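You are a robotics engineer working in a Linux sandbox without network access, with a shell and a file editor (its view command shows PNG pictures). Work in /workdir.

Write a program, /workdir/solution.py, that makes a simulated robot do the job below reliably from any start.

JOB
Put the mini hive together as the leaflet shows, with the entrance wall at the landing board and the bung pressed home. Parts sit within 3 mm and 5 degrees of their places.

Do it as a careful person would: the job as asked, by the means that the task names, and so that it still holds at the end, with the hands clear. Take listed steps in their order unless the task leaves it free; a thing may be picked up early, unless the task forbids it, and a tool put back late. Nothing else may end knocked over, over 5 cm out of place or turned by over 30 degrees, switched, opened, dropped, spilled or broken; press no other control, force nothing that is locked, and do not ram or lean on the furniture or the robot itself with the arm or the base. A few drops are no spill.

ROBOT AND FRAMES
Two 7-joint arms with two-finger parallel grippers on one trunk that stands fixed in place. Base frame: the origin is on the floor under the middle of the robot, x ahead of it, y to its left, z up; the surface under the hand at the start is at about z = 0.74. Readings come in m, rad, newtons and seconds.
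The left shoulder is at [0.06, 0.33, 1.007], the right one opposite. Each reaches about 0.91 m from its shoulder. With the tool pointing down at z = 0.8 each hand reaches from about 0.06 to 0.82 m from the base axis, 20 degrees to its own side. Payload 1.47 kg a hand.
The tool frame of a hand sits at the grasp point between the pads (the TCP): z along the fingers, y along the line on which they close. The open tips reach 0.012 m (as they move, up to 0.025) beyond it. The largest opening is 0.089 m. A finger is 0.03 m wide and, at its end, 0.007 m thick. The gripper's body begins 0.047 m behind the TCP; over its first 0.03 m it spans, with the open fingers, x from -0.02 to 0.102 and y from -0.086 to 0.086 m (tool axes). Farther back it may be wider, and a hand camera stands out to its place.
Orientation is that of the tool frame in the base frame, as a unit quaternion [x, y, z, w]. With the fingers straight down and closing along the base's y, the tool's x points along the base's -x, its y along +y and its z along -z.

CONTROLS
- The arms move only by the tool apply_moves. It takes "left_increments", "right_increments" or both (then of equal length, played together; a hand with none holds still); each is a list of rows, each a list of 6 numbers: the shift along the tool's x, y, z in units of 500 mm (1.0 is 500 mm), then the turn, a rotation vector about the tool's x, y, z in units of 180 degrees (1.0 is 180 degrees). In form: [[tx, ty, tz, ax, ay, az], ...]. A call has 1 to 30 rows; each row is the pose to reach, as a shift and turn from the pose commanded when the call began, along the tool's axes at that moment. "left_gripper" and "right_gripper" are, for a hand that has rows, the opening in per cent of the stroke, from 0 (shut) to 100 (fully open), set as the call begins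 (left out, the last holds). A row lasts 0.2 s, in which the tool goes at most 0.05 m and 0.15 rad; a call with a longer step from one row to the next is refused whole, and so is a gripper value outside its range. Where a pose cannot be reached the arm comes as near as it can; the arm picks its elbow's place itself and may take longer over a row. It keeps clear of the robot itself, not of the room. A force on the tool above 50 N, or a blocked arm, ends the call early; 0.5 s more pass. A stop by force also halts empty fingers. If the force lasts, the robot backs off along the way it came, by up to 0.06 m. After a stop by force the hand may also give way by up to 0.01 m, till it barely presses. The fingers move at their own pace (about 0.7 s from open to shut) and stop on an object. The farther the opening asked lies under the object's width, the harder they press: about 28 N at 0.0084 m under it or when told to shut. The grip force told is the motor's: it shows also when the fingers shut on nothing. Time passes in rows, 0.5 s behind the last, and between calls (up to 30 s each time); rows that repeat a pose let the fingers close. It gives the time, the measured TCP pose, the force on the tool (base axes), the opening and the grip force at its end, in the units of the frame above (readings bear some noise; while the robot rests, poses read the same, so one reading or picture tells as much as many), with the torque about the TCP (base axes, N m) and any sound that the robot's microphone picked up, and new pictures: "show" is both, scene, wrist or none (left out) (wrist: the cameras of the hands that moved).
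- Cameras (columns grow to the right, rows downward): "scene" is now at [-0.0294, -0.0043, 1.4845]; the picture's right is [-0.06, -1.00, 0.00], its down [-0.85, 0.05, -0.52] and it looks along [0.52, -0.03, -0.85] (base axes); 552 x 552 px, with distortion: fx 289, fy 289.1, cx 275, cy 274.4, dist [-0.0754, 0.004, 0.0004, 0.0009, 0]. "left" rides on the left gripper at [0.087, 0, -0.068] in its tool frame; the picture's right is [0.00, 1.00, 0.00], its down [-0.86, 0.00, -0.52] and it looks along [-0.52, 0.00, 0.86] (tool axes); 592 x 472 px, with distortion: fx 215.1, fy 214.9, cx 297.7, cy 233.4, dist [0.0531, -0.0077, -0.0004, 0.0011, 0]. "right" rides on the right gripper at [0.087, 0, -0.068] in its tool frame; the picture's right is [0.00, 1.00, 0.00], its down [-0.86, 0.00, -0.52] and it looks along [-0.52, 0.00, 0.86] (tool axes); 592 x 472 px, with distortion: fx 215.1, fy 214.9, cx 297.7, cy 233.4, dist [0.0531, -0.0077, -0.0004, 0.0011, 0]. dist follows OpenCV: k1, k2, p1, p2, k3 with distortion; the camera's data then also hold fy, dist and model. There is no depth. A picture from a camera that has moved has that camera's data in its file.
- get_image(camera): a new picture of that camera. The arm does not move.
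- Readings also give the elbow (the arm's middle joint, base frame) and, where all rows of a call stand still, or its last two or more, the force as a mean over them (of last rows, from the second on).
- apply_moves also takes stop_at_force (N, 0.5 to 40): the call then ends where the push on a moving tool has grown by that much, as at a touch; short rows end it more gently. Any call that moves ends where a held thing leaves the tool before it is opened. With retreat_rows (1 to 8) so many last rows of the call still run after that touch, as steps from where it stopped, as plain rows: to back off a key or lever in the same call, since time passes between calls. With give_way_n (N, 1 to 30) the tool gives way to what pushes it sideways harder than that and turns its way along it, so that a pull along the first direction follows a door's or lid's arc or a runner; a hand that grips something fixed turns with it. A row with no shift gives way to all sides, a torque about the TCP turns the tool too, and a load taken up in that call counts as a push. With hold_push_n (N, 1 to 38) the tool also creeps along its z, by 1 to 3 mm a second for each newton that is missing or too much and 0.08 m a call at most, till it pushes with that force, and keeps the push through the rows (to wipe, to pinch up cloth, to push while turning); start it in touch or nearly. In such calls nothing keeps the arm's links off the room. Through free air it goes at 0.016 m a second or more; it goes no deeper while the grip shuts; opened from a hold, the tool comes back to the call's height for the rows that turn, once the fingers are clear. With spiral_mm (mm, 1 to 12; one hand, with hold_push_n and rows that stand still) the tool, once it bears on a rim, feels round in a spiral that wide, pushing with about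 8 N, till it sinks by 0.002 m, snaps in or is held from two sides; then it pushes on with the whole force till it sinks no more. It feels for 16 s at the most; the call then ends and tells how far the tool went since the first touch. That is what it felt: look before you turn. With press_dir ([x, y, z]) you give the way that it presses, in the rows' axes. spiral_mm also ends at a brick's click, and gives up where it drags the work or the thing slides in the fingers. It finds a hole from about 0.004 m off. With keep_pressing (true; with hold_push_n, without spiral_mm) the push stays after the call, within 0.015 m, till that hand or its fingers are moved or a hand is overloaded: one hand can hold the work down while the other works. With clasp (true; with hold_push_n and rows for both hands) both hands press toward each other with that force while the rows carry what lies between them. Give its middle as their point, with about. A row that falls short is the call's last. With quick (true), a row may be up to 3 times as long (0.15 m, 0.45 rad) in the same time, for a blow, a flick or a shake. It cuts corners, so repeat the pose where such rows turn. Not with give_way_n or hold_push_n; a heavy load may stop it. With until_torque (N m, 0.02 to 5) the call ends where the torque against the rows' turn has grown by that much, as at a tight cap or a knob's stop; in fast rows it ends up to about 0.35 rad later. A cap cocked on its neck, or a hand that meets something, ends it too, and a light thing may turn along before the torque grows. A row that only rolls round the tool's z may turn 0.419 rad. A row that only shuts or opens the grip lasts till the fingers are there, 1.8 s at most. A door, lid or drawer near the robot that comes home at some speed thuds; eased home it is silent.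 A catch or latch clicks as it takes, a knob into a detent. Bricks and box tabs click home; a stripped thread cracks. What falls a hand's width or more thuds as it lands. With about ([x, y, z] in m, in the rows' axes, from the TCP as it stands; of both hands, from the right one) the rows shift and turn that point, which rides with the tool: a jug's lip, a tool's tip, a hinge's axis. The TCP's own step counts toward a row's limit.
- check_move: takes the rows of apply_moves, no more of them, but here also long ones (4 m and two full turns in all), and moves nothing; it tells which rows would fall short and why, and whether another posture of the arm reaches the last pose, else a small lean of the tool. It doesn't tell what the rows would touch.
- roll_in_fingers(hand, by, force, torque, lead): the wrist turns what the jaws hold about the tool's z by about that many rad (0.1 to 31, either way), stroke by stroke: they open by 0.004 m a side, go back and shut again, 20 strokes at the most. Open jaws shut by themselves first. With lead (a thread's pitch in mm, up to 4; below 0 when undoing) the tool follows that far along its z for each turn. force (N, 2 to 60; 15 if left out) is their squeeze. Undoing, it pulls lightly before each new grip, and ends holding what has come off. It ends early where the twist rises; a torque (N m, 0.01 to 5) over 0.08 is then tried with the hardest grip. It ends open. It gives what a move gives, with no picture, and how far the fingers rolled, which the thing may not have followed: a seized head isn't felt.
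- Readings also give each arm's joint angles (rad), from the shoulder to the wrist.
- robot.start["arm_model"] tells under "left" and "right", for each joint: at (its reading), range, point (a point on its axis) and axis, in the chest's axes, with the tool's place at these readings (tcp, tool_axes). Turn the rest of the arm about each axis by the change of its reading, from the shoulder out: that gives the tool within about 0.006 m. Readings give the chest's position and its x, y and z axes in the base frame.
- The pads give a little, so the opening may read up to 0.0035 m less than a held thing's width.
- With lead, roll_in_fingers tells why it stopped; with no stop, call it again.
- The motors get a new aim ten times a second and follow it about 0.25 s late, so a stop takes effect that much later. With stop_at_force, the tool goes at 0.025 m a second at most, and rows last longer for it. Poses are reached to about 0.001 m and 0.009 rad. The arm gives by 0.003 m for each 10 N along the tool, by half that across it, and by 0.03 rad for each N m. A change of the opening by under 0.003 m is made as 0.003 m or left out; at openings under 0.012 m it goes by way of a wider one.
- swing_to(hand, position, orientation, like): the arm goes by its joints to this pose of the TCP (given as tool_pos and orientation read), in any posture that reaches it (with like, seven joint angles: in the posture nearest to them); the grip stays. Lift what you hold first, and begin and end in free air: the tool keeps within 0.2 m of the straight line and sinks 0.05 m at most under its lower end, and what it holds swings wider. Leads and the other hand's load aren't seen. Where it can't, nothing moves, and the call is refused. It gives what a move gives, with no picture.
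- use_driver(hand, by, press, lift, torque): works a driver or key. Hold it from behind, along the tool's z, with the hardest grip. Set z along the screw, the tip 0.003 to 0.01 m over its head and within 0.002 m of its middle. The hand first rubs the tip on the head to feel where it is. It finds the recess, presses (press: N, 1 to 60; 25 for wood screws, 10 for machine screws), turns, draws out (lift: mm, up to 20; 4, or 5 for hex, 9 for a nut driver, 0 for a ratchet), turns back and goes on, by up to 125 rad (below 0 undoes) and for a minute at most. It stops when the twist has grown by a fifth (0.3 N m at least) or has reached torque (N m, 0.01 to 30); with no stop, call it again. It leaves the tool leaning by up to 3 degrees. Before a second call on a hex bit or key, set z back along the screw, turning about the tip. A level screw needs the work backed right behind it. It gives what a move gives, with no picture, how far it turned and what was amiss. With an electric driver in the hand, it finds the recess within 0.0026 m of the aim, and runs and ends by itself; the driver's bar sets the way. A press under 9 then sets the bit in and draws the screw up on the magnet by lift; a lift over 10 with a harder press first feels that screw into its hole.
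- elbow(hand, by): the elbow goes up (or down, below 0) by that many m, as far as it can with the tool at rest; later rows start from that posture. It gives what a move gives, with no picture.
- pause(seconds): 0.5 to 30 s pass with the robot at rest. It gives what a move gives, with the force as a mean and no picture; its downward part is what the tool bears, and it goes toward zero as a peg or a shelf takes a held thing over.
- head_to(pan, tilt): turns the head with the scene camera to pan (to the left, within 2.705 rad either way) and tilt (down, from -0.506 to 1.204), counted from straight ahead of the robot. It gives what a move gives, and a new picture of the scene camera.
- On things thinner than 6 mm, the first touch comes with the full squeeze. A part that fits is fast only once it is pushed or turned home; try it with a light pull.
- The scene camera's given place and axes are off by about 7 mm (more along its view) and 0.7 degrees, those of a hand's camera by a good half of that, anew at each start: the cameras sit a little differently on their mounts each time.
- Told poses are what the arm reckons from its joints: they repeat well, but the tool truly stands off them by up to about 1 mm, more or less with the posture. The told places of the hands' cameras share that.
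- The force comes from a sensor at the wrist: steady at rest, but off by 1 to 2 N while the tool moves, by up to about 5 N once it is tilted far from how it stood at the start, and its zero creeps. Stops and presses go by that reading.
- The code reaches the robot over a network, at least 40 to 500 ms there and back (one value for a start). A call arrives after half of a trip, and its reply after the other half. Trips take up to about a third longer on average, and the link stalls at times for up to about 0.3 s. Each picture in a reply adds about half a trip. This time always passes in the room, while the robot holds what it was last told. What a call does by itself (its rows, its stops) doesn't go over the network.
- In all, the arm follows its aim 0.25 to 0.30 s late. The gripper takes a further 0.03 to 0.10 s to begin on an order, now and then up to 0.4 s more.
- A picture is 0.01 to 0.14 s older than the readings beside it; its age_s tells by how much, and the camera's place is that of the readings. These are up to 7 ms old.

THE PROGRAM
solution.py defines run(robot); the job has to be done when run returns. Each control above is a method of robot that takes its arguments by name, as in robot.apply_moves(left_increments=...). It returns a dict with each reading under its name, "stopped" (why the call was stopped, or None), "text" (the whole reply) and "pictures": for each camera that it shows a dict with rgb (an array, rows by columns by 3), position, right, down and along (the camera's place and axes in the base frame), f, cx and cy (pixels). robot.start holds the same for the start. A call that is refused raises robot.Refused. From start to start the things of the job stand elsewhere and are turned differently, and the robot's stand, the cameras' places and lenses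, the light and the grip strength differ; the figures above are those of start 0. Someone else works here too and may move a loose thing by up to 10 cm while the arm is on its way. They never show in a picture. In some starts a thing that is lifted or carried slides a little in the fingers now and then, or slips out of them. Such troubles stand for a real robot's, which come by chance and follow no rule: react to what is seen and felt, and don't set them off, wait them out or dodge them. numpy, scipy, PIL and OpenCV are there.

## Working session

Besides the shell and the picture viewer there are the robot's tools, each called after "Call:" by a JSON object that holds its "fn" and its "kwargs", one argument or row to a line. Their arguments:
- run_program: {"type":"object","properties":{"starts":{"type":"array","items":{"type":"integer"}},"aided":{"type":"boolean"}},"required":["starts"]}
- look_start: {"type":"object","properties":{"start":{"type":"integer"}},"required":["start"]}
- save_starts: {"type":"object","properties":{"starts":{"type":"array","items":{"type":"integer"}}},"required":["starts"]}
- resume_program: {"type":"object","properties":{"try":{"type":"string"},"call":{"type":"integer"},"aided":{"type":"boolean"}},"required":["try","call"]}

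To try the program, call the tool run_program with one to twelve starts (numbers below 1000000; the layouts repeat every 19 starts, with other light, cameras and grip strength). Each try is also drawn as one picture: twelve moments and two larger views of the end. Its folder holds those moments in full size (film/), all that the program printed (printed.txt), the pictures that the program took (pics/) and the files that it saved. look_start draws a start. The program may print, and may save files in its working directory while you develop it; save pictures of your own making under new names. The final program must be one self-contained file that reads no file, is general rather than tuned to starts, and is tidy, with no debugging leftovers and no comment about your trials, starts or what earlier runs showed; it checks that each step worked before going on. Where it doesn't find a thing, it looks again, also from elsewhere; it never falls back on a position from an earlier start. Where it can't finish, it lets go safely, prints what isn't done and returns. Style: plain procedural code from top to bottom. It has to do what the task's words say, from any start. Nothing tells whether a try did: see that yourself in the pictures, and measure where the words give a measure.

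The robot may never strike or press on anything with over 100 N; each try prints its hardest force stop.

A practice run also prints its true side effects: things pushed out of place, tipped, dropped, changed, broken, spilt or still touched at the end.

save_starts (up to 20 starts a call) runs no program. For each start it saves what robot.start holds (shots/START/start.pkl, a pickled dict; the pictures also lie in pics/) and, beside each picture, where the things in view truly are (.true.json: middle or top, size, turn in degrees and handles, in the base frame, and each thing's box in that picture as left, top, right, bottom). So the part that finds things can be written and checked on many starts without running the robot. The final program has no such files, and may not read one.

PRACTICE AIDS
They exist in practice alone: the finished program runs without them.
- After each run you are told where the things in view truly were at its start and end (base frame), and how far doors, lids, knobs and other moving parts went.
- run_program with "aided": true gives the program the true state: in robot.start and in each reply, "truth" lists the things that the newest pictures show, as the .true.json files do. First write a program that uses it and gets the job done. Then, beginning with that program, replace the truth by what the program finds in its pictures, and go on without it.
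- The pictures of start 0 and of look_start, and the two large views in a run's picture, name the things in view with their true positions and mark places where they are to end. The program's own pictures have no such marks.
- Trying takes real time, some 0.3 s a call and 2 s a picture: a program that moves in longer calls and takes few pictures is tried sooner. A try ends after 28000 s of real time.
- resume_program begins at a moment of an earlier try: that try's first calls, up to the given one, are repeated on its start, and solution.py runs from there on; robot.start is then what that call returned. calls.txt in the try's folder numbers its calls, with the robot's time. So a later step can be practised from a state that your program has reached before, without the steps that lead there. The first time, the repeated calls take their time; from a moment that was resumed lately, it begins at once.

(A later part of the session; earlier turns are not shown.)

```bash
cd /workdir; awk '/STATE 2 /,0' runs/040_start138/log.txt | cut -c1-210 | head -150
```

```text
  79   144 ==== STATE 2 first short wall
  80   145 PLAN first short wall left cost 4.9 lean 34 x [0.8 0.  0.6] tcp [-14.   0. 101.]
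  82   149    fit#40 first short wall q0.96 n47 [0.1 -0.9 0.0 | 0.00 -0.00 0.07]
  83   151    fingers 24.0 -> 24.1 F [0.0, 0.0, 0.2]
  85   152    fit#41 first short wall q0.94 n71 [0.1 -0.1 -0.4 | 0.00 -0.01 -0.09]
  87   156    lower free left -0.4 step 5 F [0.1, -0.3, 0.1] M [0.03, 0.01, 0.01]
  88   157    fingers 0.0 -> 10.0 F [-0.2, 0.1, 0.0]
  91   161    STOP apply_moves stopped in row 5 (left hand): the held thing left the tool; the commanded pose is now the measured one
  91   161    TEXT heard: thud
  91   161 MISHAP the left hand was stopped in row 5 (left hand): the held thing left the tool; the commanded pose is now the measured one
  92   162    fingers 14.5 -> 14.8 F [0.1, -0.1, -0.2]
  98   180    swing left
 100   186    swing left
 101   186    TUMBLED#42 first short wall q0.84 n187 [658.1 258.3 770.3] yaw 179.8 tilt 84.7 19.5s TRUE short wall [ 0.1  1.3 -1.7] 84
 104   209    fingers 0.0 -> 0.0 F [-0.3, -0.1, 0.3]
 104   209 PLAN first short wall left None
 105   214 PLAN first short wall right None
 106   217 PLAN first short wall left None
 107   219 PLAN first short wall right cost 1.4 lean 0 x [ 0.5 -0.9  0. ] tcp [ 0.  0. 96.]
 107   219 PLAN first short wall right cost 26.4 lean 49 x [ 1. -0.  0.] tcp [  0.   0. 125.]
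 107   219 STAND w10 gape 40 slant 46 room 0.8 [-80.0 -100.0 0.0 | 0.00 0.00 120.00] lean 0
 108   229 PLAN first short wall left cost 5.5 lean 34 x [0.8 0.  0.6] tcp [ 14.   0. 101.]
 108   229 PLAN first short wall left cost 15.9 lean 41 x [ 1. -0.  0.] tcp [  0.   0. 125.]
 108   229 STAND w10 gape 40 slant 54 room 1.3 [80.0 320.0 0.0 | 0.00 0.00 180.00] lean 0
 110   243    fit#43 first short wall q0.74 n80 [0.6 1.2 1.4 | -0.58 -0.01 1.69]
 111   244    fingers 40.0 -> 39.6 F [-0.1, -0.3, -0.3]
 113   247    fit#44 first short wall q0.85 n105 [0.3 -0.5 -2.2 | -1.11 -0.08 0.08]
 115   251    lower free left -0.5 step 5 F [0.0, -0.2, 0.0] M [0.05, 0.0, 0.0]
 116   252    fingers 0.0 -> 19.6 F [0.0, -4.7, 3.9]
 122   260    fit#45 hive floor q0.78 n220 [1.6 0.9 -0.4 | 0.07 -0.06 0.15]
 122   260    search#46 first short wall q0.69 n63 [626.6 216.1 913.6] yaw 179.6 tilt 10.0 0.2s
 122   260    fit#47 first short wall q0.54 n65 [4.6 -0.6 0.5 | -0.40 -2.42 0.06]
 122   260    off seat [23.0 5.2 163.9 | 1.83 -9.82 -0.37] SLID [0.8 -0.1 -10.4 | 2.08 9.95 -0.16]
 124   262    fit#48 hive floor q0.80 n173 [-0.3 -0.7 0.5 | 0.00 -0.01 0.21]
 124   262    search#49 first short wall q0.71 n61 [646.5 221.6 787.8] yaw 180.0 tilt 1.7 0.2s
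 124   262    fit#50 first short wall q0.73 n62 [0.5 0.8 0.0 | 0.32 -0.01 0.30]
 124   262    off seat [-1.0 -0.1 40.1 | 0.33 0.15 0.13] 
 126   267    lower free left 0.8 step 1 F [-0.2, -0.4, -0.6] M [0.07, -0.03, 0.02]
 126   267 MISHAP the first short wall does not touch the board
 129   283    lower TOUCH left 45.0 step 4 F [0.7, -0.2, 1.1] M [0.12, 0.02, -0.05]
 131   285    lower TOUCH left 43.7 step 4 F [-0.1, 0.4, 1.6] M [0.21, 0.08, -0.02]
 133   288    lower TOUCH left 44.9 step 4 F [-0.5, 0.1, 0.5] M [0.24, 0.03, -0.03]
 135   290    lower TOUCH left 45.3 step 4 F [-0.9, -0.2, 0.2] M [0.12, 0.02, -0.01]
 137   292    lower TOUCH left 43.9 step 4 F [-0.2, 0.5, 0.2] M [0.21, -0.01, -0.08]
 138   293    fingers 14.9 -> 15.2 F [-0.3, -0.3, -0.4]
 144   310    swing left
 146   315    swing left
 147   315    TUMBLED#51 first short wall q0.78 n211 [669.4 249.5 793.3] yaw 173.0 tilt 52.4 11.8s TRUE short wall [-0.6  1.5  0.3] 127
 149   331    fingers 0.0 -> 0.0 F [-0.3, -0.1, 0.6]
 149   331 PLAN first short wall left cost 9.4 lean 63 x [ 0.7 -0.5  0.4] tcp [ 14.   0. 101.]
 150   335 PLAN first short wall right cost 4.2 lean 52 x [ 1.  -0.1  0.1] tcp [ 0.  0. 96.]
 154   342    fit#52 first short wall q0.75 n97 [-1.2 0.1 -1.4 | -0.56 0.15 -0.01]
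 155   344    fingers 24.0 -> 24.1 F [-0.2, 0.4, 0.2]
 157   345    fit#53 first short wall q0.91 n80 [0.0 -0.7 0.0 | -0.47 -0.18 0.01]
 159   349    lower free left 0.9 step 5 F [-0.3, -0.2, 0.3] M [-0.01, -0.05, -0.04]
 160   350    fingers 0.0 -> 10.0 F [-0.2, -2.0, 0.2]
 165   361    swing left
 166   362    fingers 0.0 -> 0.0 F [-0.1, 0.0, -0.5]
 166   362 WATCH left watching [-259.5 233.8 299.8 | -11.60 164.56 -20.89] [ 0.7 -0.3 -0.3  2.3  0.   0.8 -2.6]
 168   362    fit#54 hive floor q0.82 n270 [0.2 -0.2 0.4 | 0.01 -0.13 -0.32]
 168   362    fit#55 hive floor q0.79 n330 [-0.0 0.0 -0.0 | -0.00 -0.00 0.00]
 168   362    own [-0.3 0.9 0.2 | -0.09 -0.09 0.03]
 168   362    search#56 first short wall q0.71 n154 [ 644.8 -190.9  899.1] yaw -179.7 tilt 0.3 0.3s
 168   362    fit#57 first short wall q0.71 n152 [-1.0 0.2 1.9 | 0.03 -0.02 -0.05]
 168   362    off seat [-2.4 -1.0 126.6 | -0.17 -0.01 0.03] 
 170   366    lower free left -0.5 step 5 F [-0.2, -0.3, 0.1] M [0.03, -0.04, 0.0]
 172   366    fit#58 hive floor q0.84 n279 [0.1 0.3 0.3 | 0.01 -0.08 -0.03]
 172   366    fit#59 hive floor q0.80 n324 [-0.0 -0.0 -0.0 | 0.00 -0.00 0.00]
 172   366    own [0.0 1.0 0.1 | -0.10 -0.11 0.04]
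 172   366    search#60 first short wall q0.73 n159 [ 641.  -190.9  882.1] yaw 179.9 tilt 0.6 0.3s
 172   366    fit#61 first short wall q0.73 n158 [0.7 -0.1 1.1 | -0.05 -0.58 0.01]
 172   366    off seat [1.2 -0.5 109.5 | -0.25 -0.65 -0.33] 
 175   372    lower TOUCH left 4.3 step 1 F [-0.4, 0.3, 0.9] M [-0.06, 0.03, 0.0]
 178   372    fit#62 hive floor q0.84 n269 [0.1 -0.1 -0.2 | 0.02 -0.06 0.02]
 178   372    fit#63 hive floor q0.80 n323 [-0.0 -0.0 -0.0 | -0.00 0.00 0.00]
 178   372    own [-0.2 0.7 0.2 | -0.13 -0.10 0.07]
 178   372    search#64 first short wall q0.71 n158 [ 643.6 -190.4  884.1] yaw -179.9 tilt 0.6 0.3s
 178   372    fit#65 first short wall q0.71 n158 [0.5 -0.1 1.5 | -0.04 -0.52 -0.05]
 178   372    off seat [-1.2 -1.3 111.6 | -0.10 0.15 -0.07] 
 181   378    lower TOUCH left 4.8 step 1 F [-0.3, 0.0, 0.8] M [-0.01, 0.03, 0.0]
 184   378    fit#66 hive floor q0.84 n272 [-0.1 0.2 0.0 | 0.00 -0.02 -0.02]
 184   378    fit#67 hive floor q0.80 n322 [-0.0 -0.0 -0.0 | -0.00 0.00 0.00]
 184   378    own [-0.1 0.6 0.1 | -0.12 -0.08 0.04]
 184   378    search#68 first short wall q0.70 n159 [ 643.4 -191.2  883.2] yaw -179.9 tilt 0.6 0.3s
 184   378    fit#69 first short wall q0.71 n159 [0.2 -0.2 1.7 | -0.04 -0.46 -0.10]
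 184   378    off seat [-1.4 -0.4 110.7 | -0.10 0.19 -0.10] 
 187   384    lower TOUCH left 5.0 step 1 F [-0.2, 0.2, 0.6] M [-0.05, 0.07, 0.01]
 190   385    fit#70 hive floor q0.83 n278 [0.0 -0.0 -0.2 | 0.00 0.01 0.01]
 190   385    fit#71 hive floor q0.79 n321 [-0.0 -0.0 -0.0 | -0.00 0.00 0.00]
 190   385    own [0.0 0.6 0.1 | -0.13 -0.08 0.05]
 190   385    search#72 first short wall q0.73 n158 [ 641.4 -191.3  882.8] yaw -179.9 tilt 0.6 0.3s
 190   385    fit#73 first short wall q0.73 n158 [-0.1 -0.1 1.5 | -0.05 -0.36 -0.09]
 190   385    off seat [0.7 -0.2 110.6 | -0.11 0.19 -0.09] 
 198   395    lower TOUCH left 3.8 step 1 F [-0.3, -0.2, 0.8] M [0.01, -0.09, 0.02]
 201   396    fit#74 hive floor q0.84 n269 [0.1 -0.2 -0.1 | 0.01 -0.02 0.02]
 201   396    fit#75 hive floor q0.79 n322 [-0.0 0.0 -0.0 | -0.00 0.00 0.00]
 201   396    own [-0.3 0.5 0.3 | -0.12 -0.06 0.03]
 201   396    search#76 first short wall q0.70 n158 [ 643.5 -191.5  882.9] yaw -179.9 tilt 0.6 0.5s
 201   396    fit#77 first short wall q0.70 n159 [-0.1 -0.1 1.4 | -0.04 -0.35 -0.07]
 201   396    off seat [-1.4 -0.2 110.7 | -0.10 0.18 -0.10] 
 203   400    lower TOUCH left 5.0 step 1 F [-0.2, -0.2, 1.2] M [-0.02, 0.03, 0.01]
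 206   401    fit#78 hive floor q0.83 n276 [0.0 0.2 -0.2 | -0.01 -0.01 -0.04]
 206   401    fit#79 hive floor q0.79 n320 [-0.0 -0.0 -0.0 | -0.00 0.00 0.00]
 206   401    own [0.0 0.6 0.4 | -0.11 -0.08 0.08]
 206   401    search#80 first short wall q0.72 n158 [ 642.4 -192.5  883.1] yaw -179.9 tilt 0.7 0.3s
 206   401    fit#81 first short wall q0.73 n158 [-0.0 -0.2 1.6 | -0.06 -0.42 -0.09]
 206   401    off seat [0.1 0.8 110.9 | -0.12 0.10 -0.07] 
 210   407    lower TOUCH left 5.4 step 1 F [-0.1, 0.2, 0.9] M [-0.04, 0.02, 0.0]
 213   408    fit#82 hive floor q0.84 n278 [0.2 0.0 -0.0 | 0.01 -0.01 0.01]
 213   408    fit#83 hive floor q0.81 n318 [-0.0 -0.0 -0.0 | 0.00 0.00 0.00]
 213   408    own [0.1 0.7 0.5 | -0.13 -0.09 0.09]
 213   408    search#84 first short wall q0.69 n159 [ 642.6 -190.7  882.7] yaw -179.9 tilt 0.6 0.3s
 213   408    fit#85 first short wall q0.71 n158 [0.7 -0.2 1.1 | -0.07 -0.63 -0.01]
 213   408    off seat [0.5 -0.9 110.4 | -0.12 -0.12 -0.00] 
 215   412    lower TOUCH left 3.7 step 1 F [-0.2, -0.2, 1.0] M [0.01, -0.06, 0.0]
 218   413    fit#86 hive floor q0.84 n275 [-0.2 0.1 0.4 | 0.02 0.01 0.03]
 218   413    fit#87 hive floor q0.79 n322 [-0.0 -0.0 -0.0 | -0.00 0.00 0.00]
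 218   413    own [-0.0 0.7 0.1 | -0.13 -0.07 0.07]
 218   413    search#88 first short wall q0.71 n158 [ 642.6 -191.5  883.3] yaw -179.9 tilt 0.6 0.3s
 218   413    fit#89 first short wall q0.73 n158 [0.9 -0.1 1.4 | -0.04 -0.70 -0.03]
 218   413    off seat [0.2 -0.1 110.6 | -0.08 -0.07 -0.05] 
 220   418    lower TOUCH left 4.6 step 1 F [0.1, 0.1, 1.0] M [-0.02, 0.02, 0.0]
 223   418    fit#90 hive floor q0.85 n276 [0.1 -0.2 0.2 | 0.01 -0.01 -0.03]
 223   418    fit#91 hive floor q0.79 n325 [-0.0 -0.0 -0.0 | -0.00 0.00 0.00]
 223   418    own [-0.1 0.9 0.3 | -0.13 -0.11 0.09]
 223   418    search#92 first short wall q0.71 n160 [ 644.8 -190.6  883.8] yaw -179.9 tilt 0.7 0.3s
 223   418    fit#93 first short wall q0.71 n160 [0.6 -0.0 1.5 | -0.04 -0.63 -0.08]
 223   418    off seat [-1.8 -1.2 110.8 | -0.18 0.00 -0.07] 
 227   425    lower TOUCH left 4.4 step 1 F [0.1, -0.1, 0.6] M [0.02, 0.04, 0.0]
 230   426    fit#94 hive floor q0.84 n277 [-0.3 0.1 -0.3 | -0.00 -0.02 0.03]
 230   426    fit#95 hive floor q0.79 n322 [-0.0 -0.0 -0.0 | -0.00 0.00 0.00]
 230   426    own [-0.1 0.5 0.2 | -0.12 -0.07 0.07]
 230   426    search#96 first short wall q0.73 n158 [ 640.8 -190.1  883.7] yaw -179.8 tilt 0.4 0.3s
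 230   426    fit#97 first short wall q0.73 n158 [1.1 -0.0 1.2 | -0.04 -0.78 -0.02]
 230   426    off seat [0.9 -1.4 111.5 | -0.19 -0.17 -0.04] 
 236   434    lower TOUCH left 3.4 step 1 F [-0.1, 0.2, 0.3] M [-0.04, -0.02, 0.0]
 239   435    fit#98 hive floor q0.84 n280 [0.4 -0.1 -0.2 | -0.01 0.02 -0.02]
 239   435    fit#99 hive floor q0.79 n323 [-0.0 -0.0 -0.0 | -0.00 0.00 0.00]
 239   435    own [-0.0 0.7 0.3 | -0.13 -0.07 0.07]
 239   435    search#100 first short wall q0.72 n158 [ 644.3 -192.1  883.2] yaw -179.9 tilt 0.7 0.4s
 239   435    fit#101 first short wall q0.72 n157 [0.3 -0.3 1.4 | -0.09 -0.54 -0.09]
 239   435    off seat [-2.2 0.5 111.2 | -0.13 0.21 -0.08] 
 244   443    lower free left -0.4 step 1 F [-0.1, 0.1, -0.2] M [-0.01, -0.01, 0.0]
 245   449    lower free left -0.1 step 4 F [0.0, -2.0, -0.8] M [-0.08, 0.04, -0.05]
 246   451    lower TOUCH left 3.1 step 1 F [0.3, -0.9, 1.3] M [0.01, -0.03, -0.06]
 247   453    fingers 14.5 -> 14.0 F [-0.2, -0.1, 0.6]
 251   456    fit#102 hive floor q0.84 n374 [-0.5 0.0 0.2 | -0.03 -0.04 -0.13]
 251   456    fit#103 hive floor q0.79 n300 [-0.0 -0.0 -0.0 | -0.00 0.00 0.00]
 251   456    own [-0.1 0.6 0.0 | -0.12 -0.09 0.09]
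 251   456    fit#104 first short wall q0.72 n89 [0.5 -0.2 -0.3 | 0.01 -0.48 0.10]
```

View /workdir/runs/040_start138/film.png

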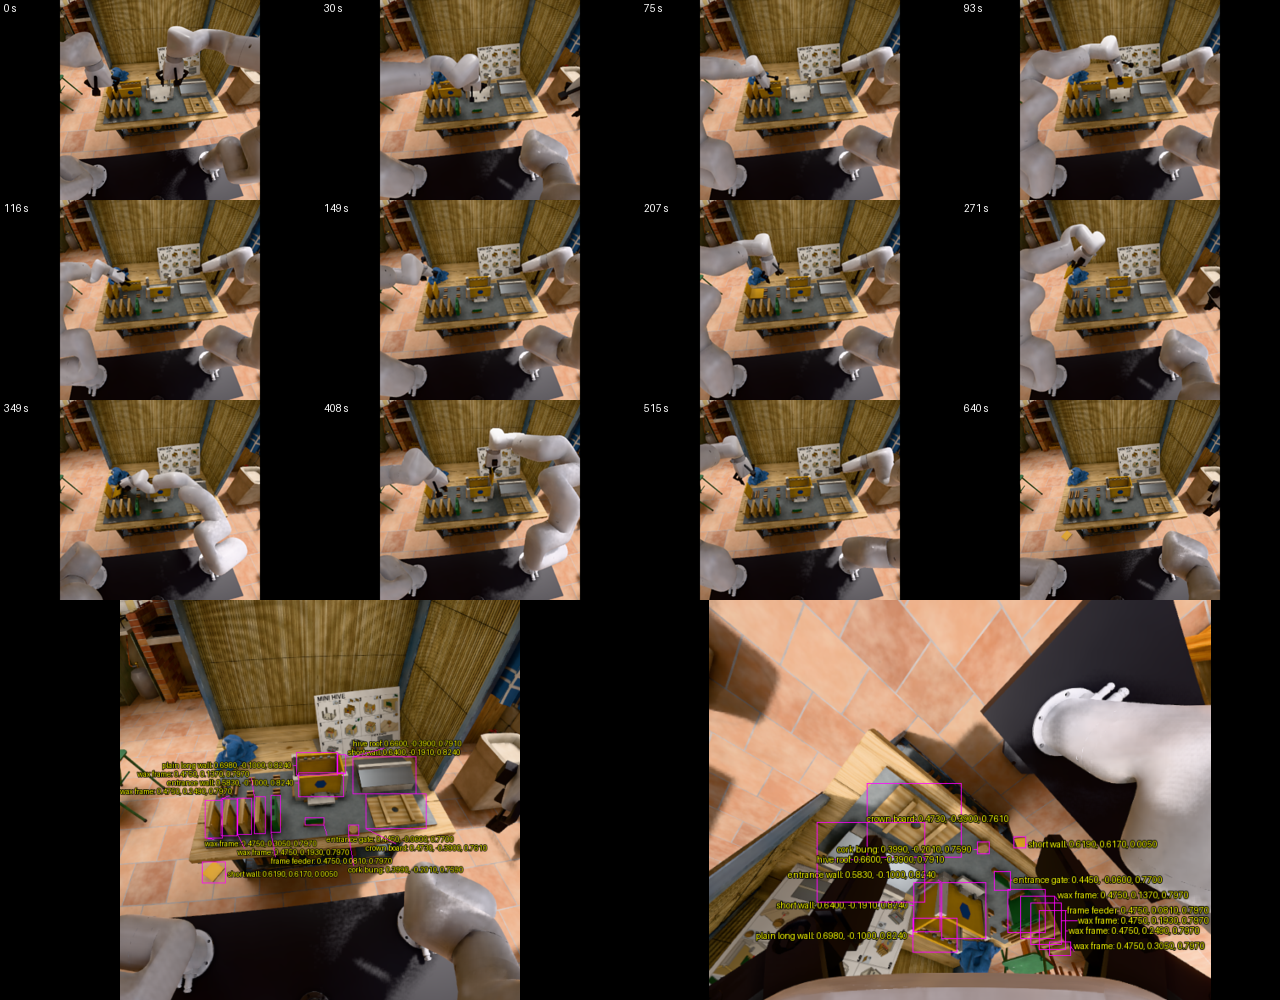

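```bash
cd /workdir; awk '/STATE 3 /,0' runs/040_start138/log.txt | cut -c1-210 | head -70; grep -n "" runs/040_start138/calls.txt | sed -n '88,93p;118,140p;270,296p' | cut -c1-200
```

```text
 251   456 ==== STATE 3 second short wall
 254   465    fingers 0.0 -> 0.0 F [-0.1, 0.3, 0.5]
 254   465 WATCH right watching [-215.5 -275.8 300.0 | -26.06 134.04 41.78] [-0.2 -0.3 -0.1  2.3  1.   1.   2. ]
 254   465 PLAN second short wall left cost 0.8 lean 12 x [1.  0.  0.2] tcp [-5.  0. 99.]
 257   473    fit#105 second short wall q0.75 n46 [-0.2 2.8 0.0 | -0.01 -0.00 0.13]
 258   474    fingers 24.0 -> 24.4 F [-0.3, -0.1, -0.5]
 260   476    fit#106 second short wall q0.55 n67 [0.1 -0.5 -0.3 | 0.00 -0.00 -0.05]
 260   476 MISHAP the second short wall is not where it was
 261   477    fingers 28.9 -> 28.3 F [-0.1, -0.1, -0.7]
 270   498    swing left
 271   498    TUMBLED#107 second short wall q0.88 n192 [659.9 320.7 802.4] yaw -179.9 tilt 6.9 14.8s TRUE short wall [-0.1  1.7 -0.6] 8
 273   516    fingers 0.0 -> 0.0 F [-0.3, 0.0, 0.3]
 273   516 PLAN second short wall left cost 1.4 lean 14 x [1.  0.  0.2] tcp [20.  0. 99.]
 275   522    fit#108 second short wall q0.82 n59 [-0.6 0.8 -0.0 | 0.34 0.27 -0.00]
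 276   524    fingers 24.0 -> 24.1 F [0.0, -0.2, -0.6]
 278   525    fit#109 second short wall q0.97 n71 [0.3 0.3 0.0 | -0.21 0.11 0.09]
 280   528    lower free left -0.7 step 5 F [0.0, -0.1, -0.7] M [0.03, -0.03, 0.01]
 281   530    fingers 0.0 -> 10.0 F [-0.1, -1.0, -0.5]
 283   532    STOP apply_moves stopped in row 5 (left hand): the held thing left the tool; the commanded pose is now the measured one
 283   532 MISHAP the left hand was stopped in row 5 (left hand): the held thing left the tool; the commanded pose is now the measured one
 284   533    TEXT heard: thud
 284   533    fingers 14.5 -> 14.8 F [0.1, -0.2, -0.5]
 292   552    swing left
 293   552    TUMBLED#110 second short wall q0.44 n210 [522.9 198.5 819.3] yaw -88.5 tilt 13.0 23.9s TRUE wax frame [47.9  5.5 22.3] 0
 299   587    swing right
 301   593    swing right
 302   593    TUMBLED#111 second short wall q0.69 n300 [ 655.6 -600.9  798.2] yaw -58.3 tilt 88.6 21.3s TRUE hive roof [  -4.4 -210.9    7.2] 0
 305   619    fingers 0.0 -> 0.0 F [0.1, 0.2, -0.8]
 305   619 WATCH left watching [-260.1 234.2 300.0 | -11.50 164.42 -20.91] [ 0.7 -0.3 -0.3  2.3  0.   0.7 -2.6]
 305   619 PLAN second short wall right None
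 307   624 PLAN second short wall left None
 309   629 PLAN second short wall right None
 310   631 PLAN second short wall left None
 311   635 PLAN second short wall right None
 311   635 MISHAP the second short wall is out of reach
 312   640 real 963 s, cpu 161 s
88:88 156.7 s apply_moves
89:89 157.9 s apply_moves
90:90 159.6 s apply_moves
91:91 161.1 s apply_moves
92:92 162.2 s apply_moves
93:93 163.8 s apply_moves
118:118 254.4 s apply_moves
119:119 256.7 s apply_moves
120:120 257.6 s apply_moves
121:121 259.6 s apply_moves
122:122 259.7 s get_image
123:123 262.1 s apply_moves
124:124 262.2 s get_image
125:125 263.5 s apply_moves
126:126 267.0 s apply_moves
127:127 270.8 s apply_moves
128:128 277.4 s apply_moves
129:129 283.1 s apply_moves
130:130 283.9 s apply_moves
131:131 285.4 s apply_moves
132:132 286.2 s apply_moves
133:133 287.5 s apply_moves
134:134 288.3 s apply_moves
135:135 289.7 s apply_moves
136:136 290.7 s apply_moves
137:137 292.2 s apply_moves
138:138 293.2 s apply_moves
139:139 294.8 s apply_moves
140:140 296.1 s apply_moves
270:270 497.7 s swing_to
271:271 497.8 s get_image
272:272 515.0 s apply_moves
273:273 515.8 s apply_moves
274:274 522.2 s apply_moves
275:275 522.3 s get_image
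276:276 523.8 s apply_moves
277:277 524.9 s apply_moves
278:278 525.0 s get_image
279:279 525.9 s apply_moves
280:280 528.3 s apply_moves
281:281 529.5 s apply_moves
282:282 530.8 s apply_moves
283:283 532.3 s apply_moves
284:284 533.3 s apply_moves
285:285 534.9 s apply_moves
286:286 537.4 s apply_moves
287:287 538.9 s apply_moves
288:288 544.3 s apply_moves
289:289 544.4 s get_image
290:290 546.4 s apply_moves
291:291 546.5 s get_image
292:292 552.3 s swing_to
293:293 552.5 s get_image
294:294 575.1 s apply_moves
295:295 575.9 s apply_moves
296:296 577.4 s apply_moves
```

```bash
cd /workdir; cat src/e_plan.py
```

```text
# ---------------------------------------------------------------- planning

HANDS = ("left", "right")
SIDE = {"left": 1, "right": -1}
OTHER = {"left": "right", "right": "left"}

# Space that the arms keep out of, in the work board's frame: the table, and what is beside and behind it.
ROOM = [GROUND[0], box((-10, 600), (-560, -490), (-10, 1200)), box((540, 600), both(560), (-10, 1200)),
        solid([(x, y, z) for x, z in ((210, -10), (210, 120), (310, 280), (600, 280), (600, -10)) for y in (-520, 110)]),
        box((225, 600), (285, 520), (-10, 65))]
KIT_SPACE = [box((-160, 180), (-410, 430), (0, 130))]
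# The same for the robot's neck, in the base frame, and for the foot of an arm, counted from its shoulder.
NECK = [box((-200, 20), both(50), (0, 1560))]
FOOT = [drum(((125, -310), (125, -110), (85, 90)))]


def arm_chain(job, hand, angles):
    """For many postures at once: the tool's pose, and a point and the axis of every joint."""
    model = job["arms"][hand]
    frame = np.tile(job["chest"], (len(angles), 1, 1))
    points, axes = [], []
    for k, (point, axis) in enumerate(zip(np.array(model["point"]), unit(np.array(model["axis"])))):
        points.append(frame[:, :3, :3] @ point + frame[:, :3, 3])
        axes.append(frame[:, :3, :3] @ axis)
        step = np.tile(np.eye(4), (len(angles), 1, 1))
        step[:, :3, :3] = Rotation.from_rotvec(np.outer(angles[:, k] - model["at"][k], axis)).as_matrix()
        step[:, :3, 3] = point - step[:, :3, :3] @ point
        frame = frame @ step
    tool = shift(*model["tcp"])
    tool[:3, :3] = Rotation.from_matrix(np.array(model["tool_axes"]).T).as_matrix()
    return frame @ tool, np.stack(points, 1), np.stack(axes, 1)


def shoulder_of(job, hand):
    return placed(job["chest"], np.array(job["arms"][hand]["point"][0]))


def follow(job, hand, angles, goals, rounds):
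    """Bring postures to the goals by the least joint motion, as the arm itself does."""
    for _ in range(rounds):
        tools, points, axes = arm_chain(job, hand, angles)
        slopes = np.concatenate([np.cross(axes, tools[:, None, :3, 3] - points), axes], 2)
        square = slopes.transpose(0, 2, 1) @ slopes + 2e-5 * np.eye(6)
        step = (slopes @ np.linalg.solve(square, pose_errors(tools, goals)[..., None]))[..., 0]
        angles = angles + step / np.maximum(1, abs(step).max(1, keepdims=True) / 0.3)
    return angles


def postures_for(job, hand, goals):
    """Elbow-up postures for each goal, with the elbow swung to several sides. Also gives each one's goal."""
    swings = (-0.6, -0.2, 0.2, 0.6)
    index = np.repeat(np.arange(len(goals)), len(swings))
    model, swing = job["arms"][hand], np.tile(swings, len(goals))
    toward = goals[index, :3, 3] - 0.25 * goals[index, :3, 2] - shoulder_of(job, hand)
    sense = np.sign(model["axis"][0][2])
    angles = np.zeros((len(index), 7)) + (0, 0.3, 0, 1.7, 0, 1.2, 0)
    angles[:, 0], angles[:, 2] = sense * np.arctan2(toward[:, 1], toward[:, 0]) + 1.5 * swing, -1.5 * swing
    tools, _, axes = arm_chain(job, hand, angles)
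    wanted = goals[index, :3, 0]
    angles[:, 6] = np.arctan2((np.cross(tools[:, :3, 0], wanted) * axes[:, 6]).sum(1), (tools[:, :3, 0] * wanted).sum(1))
    angles = follow(job, hand, angles, goals[index], 20)
    angles[:, ::2] = (angles[:, ::2] + np.pi) % (2 * np.pi) - np.pi
    return angles, index


def on_board(job, points):
    return placed(np.linalg.inv(job["world"]["things"]["board"]["pose"]), points)


def room_gap(job, hand, points):
    """How far each point is from the room, the trunk and the other arm."""
    tool, joints, _ = (v[0] for v in arm_chain(job, OTHER[hand], np.array([job["reading"][OTHER[hand] + "_joint angles"]])))
    bones = [joints[0], joints[3], joints[5], placed(tool, -0.1 * Z), placed(tool, CAMERA_SPOT), placed(tool, -0.03 * Z)]
    arm = np.concatenate([np.linspace(a, b, 6) for a, b in zip(bones, bones[1:])])
    to_arm = np.linalg.norm(points[..., None, :] - arm, axis=-1).min(-1) - 0.07
    to_foot = gap_to(FOOT, points - shoulder_of(job, OTHER[hand]))
    return np.min([gap_to(ROOM, on_board(job, points)), gap_to(NECK, points), to_arm, to_foot], axis=0)


def strain(job, hand, angles, goals=None):
    """How awkward each posture is: near a joint's end, stretched, twisted, with a low elbow or close to the room.

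    With goals, the tool has to be there; without, it has to be well above the kit.
    """
    tools, points, axes = arm_chain(job, hand, angles)
    ranges = np.array(job["arms"][hand]["range"])
    play = np.minimum(angles - ranges[:, 0], ranges[:, 1] - angles).min(1)
    elbow, wrist = points[:, 3], points[:, 5]
    bend = wrist + axes[:, 4] * ((elbow - wrist) * axes[:, 4]).sum(1, keepdims=True)
    links = np.stack([elbow, wrist] + [bend + k * (wrist - bend) for k in (0.1, 0.3, 0.5, 0.75)], 1)
    gap = np.minimum(room_gap(job, hand, links), gap_to(KIT_SPACE, on_board(job, links))).min(1) - 0.06
    body = np.stack([tools[:, :3] @ (x, 0, z, 1) for x, z in ((0.09, -0.08), (0, -0.1), (0, -0.17), (0, 0))], 1)
    cost = ((0.5 - play).clip(0) / 0.25) ** 2 + ((1.15 - angles[:, 3]).clip(0) / 0.2) ** 2
    cost += ((0.08 - gap).clip(0) / 0.04) ** 2 + ((points[:, 0, 2] + 0.15 - elbow[:, 2]).clip(0) / 0.1) ** 2
    cost += ((abs(angles[:, [0, 2]]).max(1) - 1.9).clip(0) / 0.25) ** 2
    barred = (play < 0.12) | (angles[:, 3] < 0.55) | (gap < 0.015)
    barred |= np.minimum(room_gap(job, hand, body), gap_to(FOOT, body - shoulder_of(job, hand)))[:, :3].min(1) < 0.04
    if goals is None:
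        barred |= np.minimum(room_gap(job, hand, body), gap_to(KIT_SPACE, on_board(job, body))).min(1) < 0.05
    else:
        barred |= abs(pose_errors(tools, goals)).max(1) > 0.002
    return np.where(barred, np.inf, cost)


def between(a, b, part):
    """The poses that lie this part of the way from poses a to poses b."""
    errors, out = pose_errors(a, b) * part, a.copy()
    out[:, :3, 3] += errors[:, :3]
    out[:, :3, :3] = Rotation.from_rotvec(errors[:, 3:]).as_matrix() @ a[:, :3, :3]
    return out


def rehearse(job, hand, angles, cost, starts, ends):
    """Follow straight legs in thought; gives the postures at their ends and the worst strain so far."""
    angles, cost, live = angles.copy(), cost.copy(), np.isfinite(cost)
    if live.any():
        count = int((abs(pose_errors(starts[live], ends[live])) / np.repeat((0.05, 0.2), 3)).max()) + 1
        for k in range(1, count + 1):
            goals = between(starts[live], ends[live], k / count)
            angles[live] = follow(job, hand, angles[live], goals, 4)
            cost[live] = np.maximum(cost[live], strain(job, hand, angles[live], goals))
    return angles, cost


def best_route(job, hand, routes, extra):
    """Of routes of tool poses with extra costs: the best one's cost, its index and its first posture.

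    The posture is None where the tool can glide straight to the route's beginning.
    """
    now, count = np.array(job["reading"][hand + "_joint angles"]), len(routes)
    here = np.tile(job["aim"][hand], (count, 1, 1))
    glided, glide_cost = rehearse(job, hand, np.tile(now, (count, 1)), np.zeros(count), here, routes[:, 0])
    swung, index = postures_for(job, hand, routes[:, 0])
    swing_cost = strain(job, hand, swung, routes[index, 0])
    for part in np.arange(0.1, 1, 0.1):
        swing_cost[np.isinf(strain(job, hand, now + part * (swung - now)))] = np.inf
    first, cost, index = np.r_[glided, swung], np.r_[glide_cost, swing_cost], np.r_[np.arange(count), index]
    angles = first
    for leg in range(1, routes.shape[1]):
        angles, cost = rehearse(job, hand, angles, cost, routes[index, leg - 1], routes[index, leg])
    cost += np.asarray(extra)[index] + 0.15 * np.linalg.norm(first - now, axis=1) + 1.5 * (np.arange(len(first)) >= count)
    best = cost.argmin()
    return cost[best], index[best], first[best] if best >= count else None


def hand_points(opening):
    solids = gripper_solids(opening) + CAMERA_BODY + WRIST_BODY
    return np.concatenate([edges_of(s, 9 * MM)[:, 0] for s in solids] + [corners_of(solids)])


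def hand_gaps(tools, opening, bodies):
    """How far the gripper stays from the bodies at each of these tool poses, up to 20 mm."""
    points = np.einsum("nij,pj->npi", tools[:, :3, :3], hand_points(opening)) + tools[:, None, :3, 3]
    gaps = np.full(points.shape[:2], 0.02)
    for solids, pose in bodies:
        local = placed(np.linalg.inv(pose), points)
        corners = corners_of(solids)
        near = ((local > corners.min(0) - 0.02) & (local < corners.max(0) + 0.02)).all(-1)
        gaps[near] = np.minimum(gaps[near], gap_to(solids, local[near]))
    return gaps.min(1)


def pinch(tip, inward, across, lean, width):
    """The tool's pose with its fingertips at tip (mm), closing along across and leaning about that line from inward."""
    fingers = Rotation.from_rotvec(across * lean).apply(inward)
    tool = shift(*(np.array(tip) * MM - tip_reach(width) * fingers))
    tool[:3, :3] = np.array([np.cross(across, fingers), across, fingers]).T
    return tool


# A hold is the middle of an edge, the way into the part from there, the line on which the fingers close,
# the width there, how deep the fingers may go, and how far off the middle they may go when they lean (mm).
HOLDS = {
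    "entrance wall": [((4, 0, 105), -Z, X, 18, (36, 29), (0, 25, 50))],
    "plain long wall": [((-4, 0, 105), -Z, X, 18, (36, 29), (0, 25, 50))],
    "short wall": [((0, 0, 105), -Z, Y, 10, (34, 25), (0, 15, 28))],
    "wax frame": [((0, 0, 94), -Z, Y, 16, (22, 15), (0, 12, 22))],
    "frame feeder": [((0, 0, 94), -Z, Y, 16, (11,), (0, 12, 22))],
    "crown board": [((0, 49.2 * s, 22), -Z, Y, 14, (12,), (0,)) for s in (-1, 1)],
    "hive roof": [((0, 0, 82), -Z, X, 16, (15,), (0,))],
}
# Holds that serve only to stand a fallen part up again: at its ends, its ledge, its bars or its ears.
EARS = [((62.5 * s, 8 * t, 88), -t * Y, Z, 12, (13,), ()) for s in (-1, 1) for t in (-1, 1)]
SPARE_HOLDS = {
    "short wall": [((55.6 * s, 0, 60), -s * X, Y, 10, (34,), (0, 20)) for s in (-1, 1)],
    "entrance gate": [((2 * s, y, 20), -s * X, Z, 40, (3.2,), (0,)) for s in (-1, 1) for y in (-18, 0, 18)],
    "wax frame": [((41 * s, 10 * t, 48), -t * Y, X, 6, (7,), (0, -12)) for s in (-1, 1) for t in (-1, 1)]
    + [((44 * s, 0, 45), -s * X, Y, 20, (24,), (0,)) for s in (-1, 1)] + EARS,
    "frame feeder": [((44 * s, 0, 45), -s * X, Y, 22, (28,), (0,)) for s in (-1, 1)] + EARS,
}
# The edges under which a finger can go when a wall lies flat.
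SHALLOW = (14, 10, 7, 5)
SCOOPS = {"short wall": [((0, 0, 52.5) + out * (55.6, 0, 52.5), -out, Y, 10, SHALLOW, (0, 15, 30)) for out in (X, -X, Z, -Z)]}
for wall, ledge in LEDGES.items():
    SPARE_HOLDS[wall] = [((13 * ledge, y, 88.5), -ledge * X, Z, 19, (7,), (0,)) for y in range(-48, 49, 16)]
    SPARE_HOLDS[wall] += [((0, 85.6 * s, 40), -s * Y, X, 10, (34,), (0,)) for s in (-1, 1)]
    SCOOPS[wall] = [((4 * ledge, 0, z), -Z, X, 18, depths, (0, 20, 40)) for z, depths in ((105, (22, 18)), (96, (14, 10, 7)))]
    SCOOPS[wall] += [((0, 0, 0), Z, X, 10, SHALLOW, (45, 60) if wall == "entrance wall" else (0, 20, 40, 60))]
    SCOOPS[wall] += [((0, 85.6 * s, 38), -s * Y, X, 10, SHALLOW, (0, 20)) for s in (-1, 1)]


def new_grip(cost, tool, out, width):
    """The tool's pose on a part and its way out from there, the part's width, and the fingers' gape on the way in.

    "first" is the pose in which the fingers close, and "widest" the most that they may stay open there.
    """
    return {"cost": cost, "tool": tool, "first": tool, "out": shift(*0.045 * out @ tool[:3, :3]), "width": width,
            "gape": min(width + 0.014, 0.086), "widest": width + 0.004}


def grips_at(holds):
    grips, leans = [], (0, 12, -12, 24, -24, 34, -34, 43, -43, 51, -51, 58, -58, 65, -65)
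    for edge, inward, across, width, depths, offsets in holds:
        for lean, sense, deep, offset in itertools.product(leans if offsets else (0,), (-1, 1), depths, offsets or (0,)):
            if lean or not offset:
                tip = edge + offset * np.sign(lean) * np.cross(inward, across) + (deep - 16 * np.sin(abs(lean) * DEG)) * inward
                cost = (lean / 20) ** 2 + (offset / 18) ** 2 + 0.1 * (depths[0] - deep)
                grips.append(new_grip(cost, pinch(tip, inward, sense * across, sense * lean * DEG, width * MM), -inward, width * MM))
    return grips


def grips_for(kind, pose):
    """The grips with which a part that lies at this pose can be set into the hive."""
    grips = grips_at(HOLDS.get(kind, []))
    if kind == "entrance gate":
        if abs(pose[2, 0]) > 0.7:
            grips += grips_at([((2 * s, 0, 22), -s * X, Y, 70, (3.2,), (0, -8)) for s in (-1, 1)])
        for lean, side in itertools.product(np.array((16, 22, 30, 38, 46)) * DEG, (-1, 1)):
            tip = np.array([side * (7.5 - 16 * np.cos(lean)), 0, 24 + 13 * np.tan(lean) - 16 * np.sin(lean)])
            grips.append(new_grip((lean / DEG - 26) ** 2 / 100, pinch(tip, -Z, side * Y, -lean, 0.07), Z, 70 * MM))
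    elif kind == "cork bung":
        level = unit(np.cross(Z, pose[2, :3]))
        lines = (level, -level) if pose[2, 2] < np.cos(10 * DEG) else [turn(Z * a * DEG)[:3, 0] for a in range(0, 360, 45)]
        for across, lean, deep in itertools.product(lines, np.arange(-56, 57, 14) * DEG, (11, 8.5)):
            uphill = -np.sign(lean) * turn(across * lean)[:3, :3] @ np.cross(across, Z)
            tip = (19 - deep + 5 * np.sin(abs(lean))) * Z + 10 * uphill
            grips.append(new_grip(5 * lean ** 2 + 0.8 * (11 - deep), pinch(tip, -Z, across, lean, 0.036), pose[2, :3], 0.036))
    return grips


def scoops(kind, pose):
    """Grips for a wall that lies flat: the tool comes in aslant at first, with one finger under an edge.

    As the wall is lifted, it swings into line with the fingers.
    """
    grips = []
    for edge, inward, across, width, depths, offsets in SCOOPS.get(kind, []):
        down = across * -np.sign(pose[2, :3] @ across)
        along, gape = np.cross(inward, down), width + 30
        offsets = np.union1d(offsets, np.negative(offsets))
        for offset, slant, deep, sense in itertools.product(offsets, (20, 30, 38, 46, 54), depths, (-1, 1)):
            spot, tilt = edge + offset * along, turn(along * slant * DEG)[:3, :3]
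            tip = spot + width / 2 * down + tilt @ ((deep - 1) * inward + (2 - gape / 2) * down)
            tool = pinch(spot + deep * inward, inward, sense * down, 0, width * MM)
            grip = new_grip((slant / 30) ** 2 + (offset / 25) ** 2 + 0.5 * (depths[0] - deep), tool, -inward, width * MM)
            if kind == "short wall" and inward[2] > 0:
                grip["tool"] = shift(z=0.105) @ turn(X * np.pi) @ tool
            first = pinch(tip, tilt @ inward, tilt @ down * sense, 0, gape * MM)
            grips.append({**grip, "first": first, "gape": gape * MM, "widest": (gape - 2) * MM})
    return [grip for grip in grips if abs(pose[2, :3] @ grip["tool"][:3, 1]) > 0.5]


def seats_of(world, name):
    """Where a part belongs, and the poses in which it fits there just as well."""
    kind, _, place = PARTS[name]
    seat = world["things"]["hive floor"]["pose"] @ shift(*np.array(place) * MM)
    if kind == "cork bung":
        seat = world["things"]["crown board"]["pose"] @ shift(z=1.5 * MM)
        return [seat @ turn(Z * a * DEG) for a in range(0, 360, 45)]
    return [seat] if "wall" in kind and kind != "short wall" else [seat, seat @ turn(Z * np.pi)]


def seat_near(world, name, pose):
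    seats = np.array(seats_of(world, name))
    return seats[swivels(pose, seats).argmin()]


def carry_height(name):
    """The height over the board at which a part's foot clears all that is on its way."""
    return {"entrance gate": 0.06, "cork bung": 0.169, "hive roof": 0.169}.get(name, 0.147)


def travel_height(job):
    """The height over the board at which an empty hand moves about; it is greater once the roof is due."""
    return 0.27 if "cork bung" in job["done"] else 0.22


def at_least(world, pose, height):
    """The pose, raised if need be to this height over the board."""
    return raised(pose, max(world["things"]["board"]["pose"][2, 3] + height - pose[2, 3], 0))


def lift_height(world, name, grip, goal):
    """The TCP's height at which a part can be turned and carried from where it lies to over its goal."""
    part, board = world["things"][name], world["things"]["board"]["pose"]
    x, y = twist_between(board, part["pose"])[:2]
    clear = carry_height(name) if x < -0.04 and abs(y) < 0.07 and goal[2, 2] > 0.99 else max(carry_height(name), 0.147)
    start, corners = part["pose"] @ grip["first"], placed(np.linalg.inv(grip["tool"]), corners_of(part["shape"]["solids"]))
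    drop = -min((corners @ tool[2, :3]).min() for tool in (start, goal @ grip["tool"]))
    return max(board[2, 3] + clear + drop + 0.025 * tilted(part["pose"]), start[2, 3] + 0.04)


def way_gaps(world, name, tools, outs, opening):
    """How far the gripper stays from all else at these poses on a part, and on its ways out from there and then up."""
    bodies, ends = bodies_of(world, [name]) + [(ROOM, world["things"]["board"]["pose"])], tools @ outs
    gaps = hand_gaps(tools, opening, bodies)
    for poses in ((tools + ends) / 2, ends, raised(ends, 0.04), raised(ends, 0.08)):
        aslant = ((ends - tools)[:, 2, 3] < 0.044) & (gaps > 0)
        gaps[aslant] = np.minimum(gaps[aslant], hand_gaps(poses[aslant], opening, bodies) + 0.002)
    return gaps


def stacked(grips, key):
    return np.array([grip[key] for grip in grips])


def free_grips(world, name, grips):
    """Of grips with one gape, those that have room where the part lies, each with that room."""
    part, firsts = world["things"][name], stacked(grips, "first")
    itself = [(part["shape"]["solids"], np.eye(4))]
    rooms = np.min([way_gaps(world, name, part["pose"] @ firsts, stacked(grips, "out"), grips[0]["gape"]),
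                    hand_gaps(firsts, grips[0]["gape"], itself) + 0.003,
                    hand_gaps(stacked(grips, "tool"), grips[0]["width"] + 0.008, itself) + 0.003], axis=0)
    return [{**grip, "room": room} for grip, room in zip(grips, rooms) if room > 0.0005]


def plan_move(job, name, hand, grips, goals, extra):
    """Choose among free grips of one width, goals with extra costs, and the arm's postures. None if there is no way."""
    world, lies = job["world"], job["world"]["things"][name]["pose"]
    if not grips:
        return None
    tools, (g, k) = stacked(grips, "tool"), np.nonzero(np.ones((len(grips), len(goals))))
    wrists = on_board(job, np.einsum("nij,nj->ni", goals[k, :3], (tools @ (0, 0, -0.25, 1))[g]))
    chosen = np.random.default_rng(0).permutation(np.flatnonzero(gap_to(KIT_SPACE + ROOM, wrists) > 0.04))[:1000]
    g, k = g[chosen], k[chosen]
    gaps = way_gaps(world, name, goals[k] @ tools[g], stacked(grips, "out")[g], grips[0]["width"])
    gaps = np.minimum(gaps, stacked(grips, "room")[g])
    g, k, gaps = g[gaps > 0.0005], k[gaps > 0.0005], gaps[gaps > 0.0005]
    if not len(g):
        return None
    routes = []
    for grip, goal in zip(np.array(grips)[g], goals[k]):
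        start, end, height = lies @ grip["first"], goal @ grip["tool"], lift_height(world, name, grip, goal)
        routes.append([at_least(world, start @ grip["out"], travel_height(job)), start, at_height(start, height),
                       at_height(end, height), end, at_least(world, end @ grip["out"], travel_height(job))])
    routes = np.array(routes)
    costs = stacked(grips, "cost")[g] + extra[k] + ((0.008 - gaps).clip(0) / 0.004) ** 2
    for balked in job["balked"]:
        offsets = (routes[:, 1] - balked)[:, :3]
        costs += 12 * (np.linalg.norm(offsets[..., 3], axis=1) < 0.012) * (np.linalg.norm(offsets[..., 2], axis=1) < 0.25)
    cost, best, posture = best_route(job, hand, routes, costs)
    plan = {**grips[g[best]], "cost": cost, "hand": hand, "posture": posture, "entry": routes[best, 0],
            "lift": routes[best, 2, 2, 3], "goal": goals[k[best]]}
    return plan if np.isfinite(cost) else None


def plan_setting_in(job, name, hand):
    world = job["world"]
    lies, seats = world["things"][name]["pose"], np.array(seats_of(world, name))
    turns = swivels(lies, seats)
    handy = (turns < max(100 * DEG, turns.min() + 0.2)) | tilted(lies)
    return plan_move(job, name, hand, free_grips(world, name, grips_for(PARTS[name][0], lies)), seats[handy], turns[handy] ** 2)


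def free_rests(world, name):
    """The poses in which a part can stand on a free patch of the board. A wall may do so on any edge; the gate lies flat."""
    board, body, sides = world["things"]["board"]["pose"], world["things"][name]["shape"], [np.eye(4)]
    if name == "entrance gate":
        sides = [shift(z=0.002) @ turn(s * Y * np.pi / 2) for s in (-1, 1)]
    elif "wall" in name:
        half = np.array(PAINTS[PARTS[name][0]][2]) * MM
        turns = [turn(np.eye(3)[half.argmin()] * k * np.pi / 2) for k in range(4)]
        sides = [shift(z=abs(side[2, :3]) @ half) @ side @ shift(z=-half[2]) for side in turns]
    spots = np.array([shift(*spot) for spot in grid((0.16, 0.42, 0), 0.02)])
    rests = np.concatenate([spots @ turn(Z * a * DEG) @ side for a in range(0, 360, 30) for side in sides])
    points = np.einsum("nij,pj->npi", rests[:, :3, :3], body["edges"][::8, 0]) + rests[:, None, :3, 3]
    free = (abs(points[..., :2]) < (0.175, 0.435)).all((1, 2))
    for rail in SHAPES["board"]["solids"][1:]:
        free[free] = gap_to([rail], points[free]).min(1) > 0.005
    for solids, pose in bodies_of(world, ("board", name)):
        free[free] = gap_to(solids, placed(np.linalg.inv(pose) @ board, points[free])).min(1) > 0.03
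    return board @ rests[free]


def plan_standing_up(job, name, hand, tries=24):
    """Plan to put a part down on the board in such a way that this hand can then set it in, or at least turn it further."""
    world, kind, part = job["world"], PARTS[name][0], job["world"]["things"][name]
    lies, rests = part["pose"], free_rests(world, name)
    if lies[2, 2] < -0.99:
        rests = rests[rests[:, 2, 2] > -0.99]
    grips = grips_for(kind, lies) + [{**grip, "out": shift(z=-0.045)} for grip in grips_at(SPARE_HOLDS.get(kind, []))]
    grips += scoops(kind, lies)
    groups = [free_grips(world, name, [grip for grip in grips if grip["gape"] == gape]) for gape in set(stacked(grips, "gape"))]
    extra = np.linalg.norm((rests - lies)[:, :3, 3], axis=1) / 0.1 + swivels(lies, rests) ** 2
    extra += np.min([swivels(seat, rests) for seat in seats_of(world, name)], axis=0) ** 2 + 8 * (1 - rests[:, 2, 2])
    extra += 10 * (rests[:, :2, 2] * unit(rests[:, :2, 3] - shoulder_of(job, hand)[:2])).sum(1).clip(0) * ("wall" in kind)
    for _ in range(tries):
        plans = list(filter(None, [plan_move(job, name, hand, group, rests, extra) for group in groups]))
        if not plans:
            break
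        plan = min(plans, key=lambda plan: plan["cost"])
        part["pose"], upside_down = plan["goal"], plan["goal"][2, 2] < -0.99
        onward = plan_standing_up(job, name, hand, 3) if upside_down else plan_setting_in(job, name, hand)
        part["pose"] = lies
        if onward and (upside_down or onward["cost"] < 18):
            return plan
        unlike = np.linalg.norm((rests - plan["goal"])[:, :3, 3], axis=1) > 0.06
        unlike |= swivels(plan["goal"], rests) > (0.6 if "wall" in kind else 0.3)
        rests, extra = rests[unlike], extra[unlike]
    return None
```

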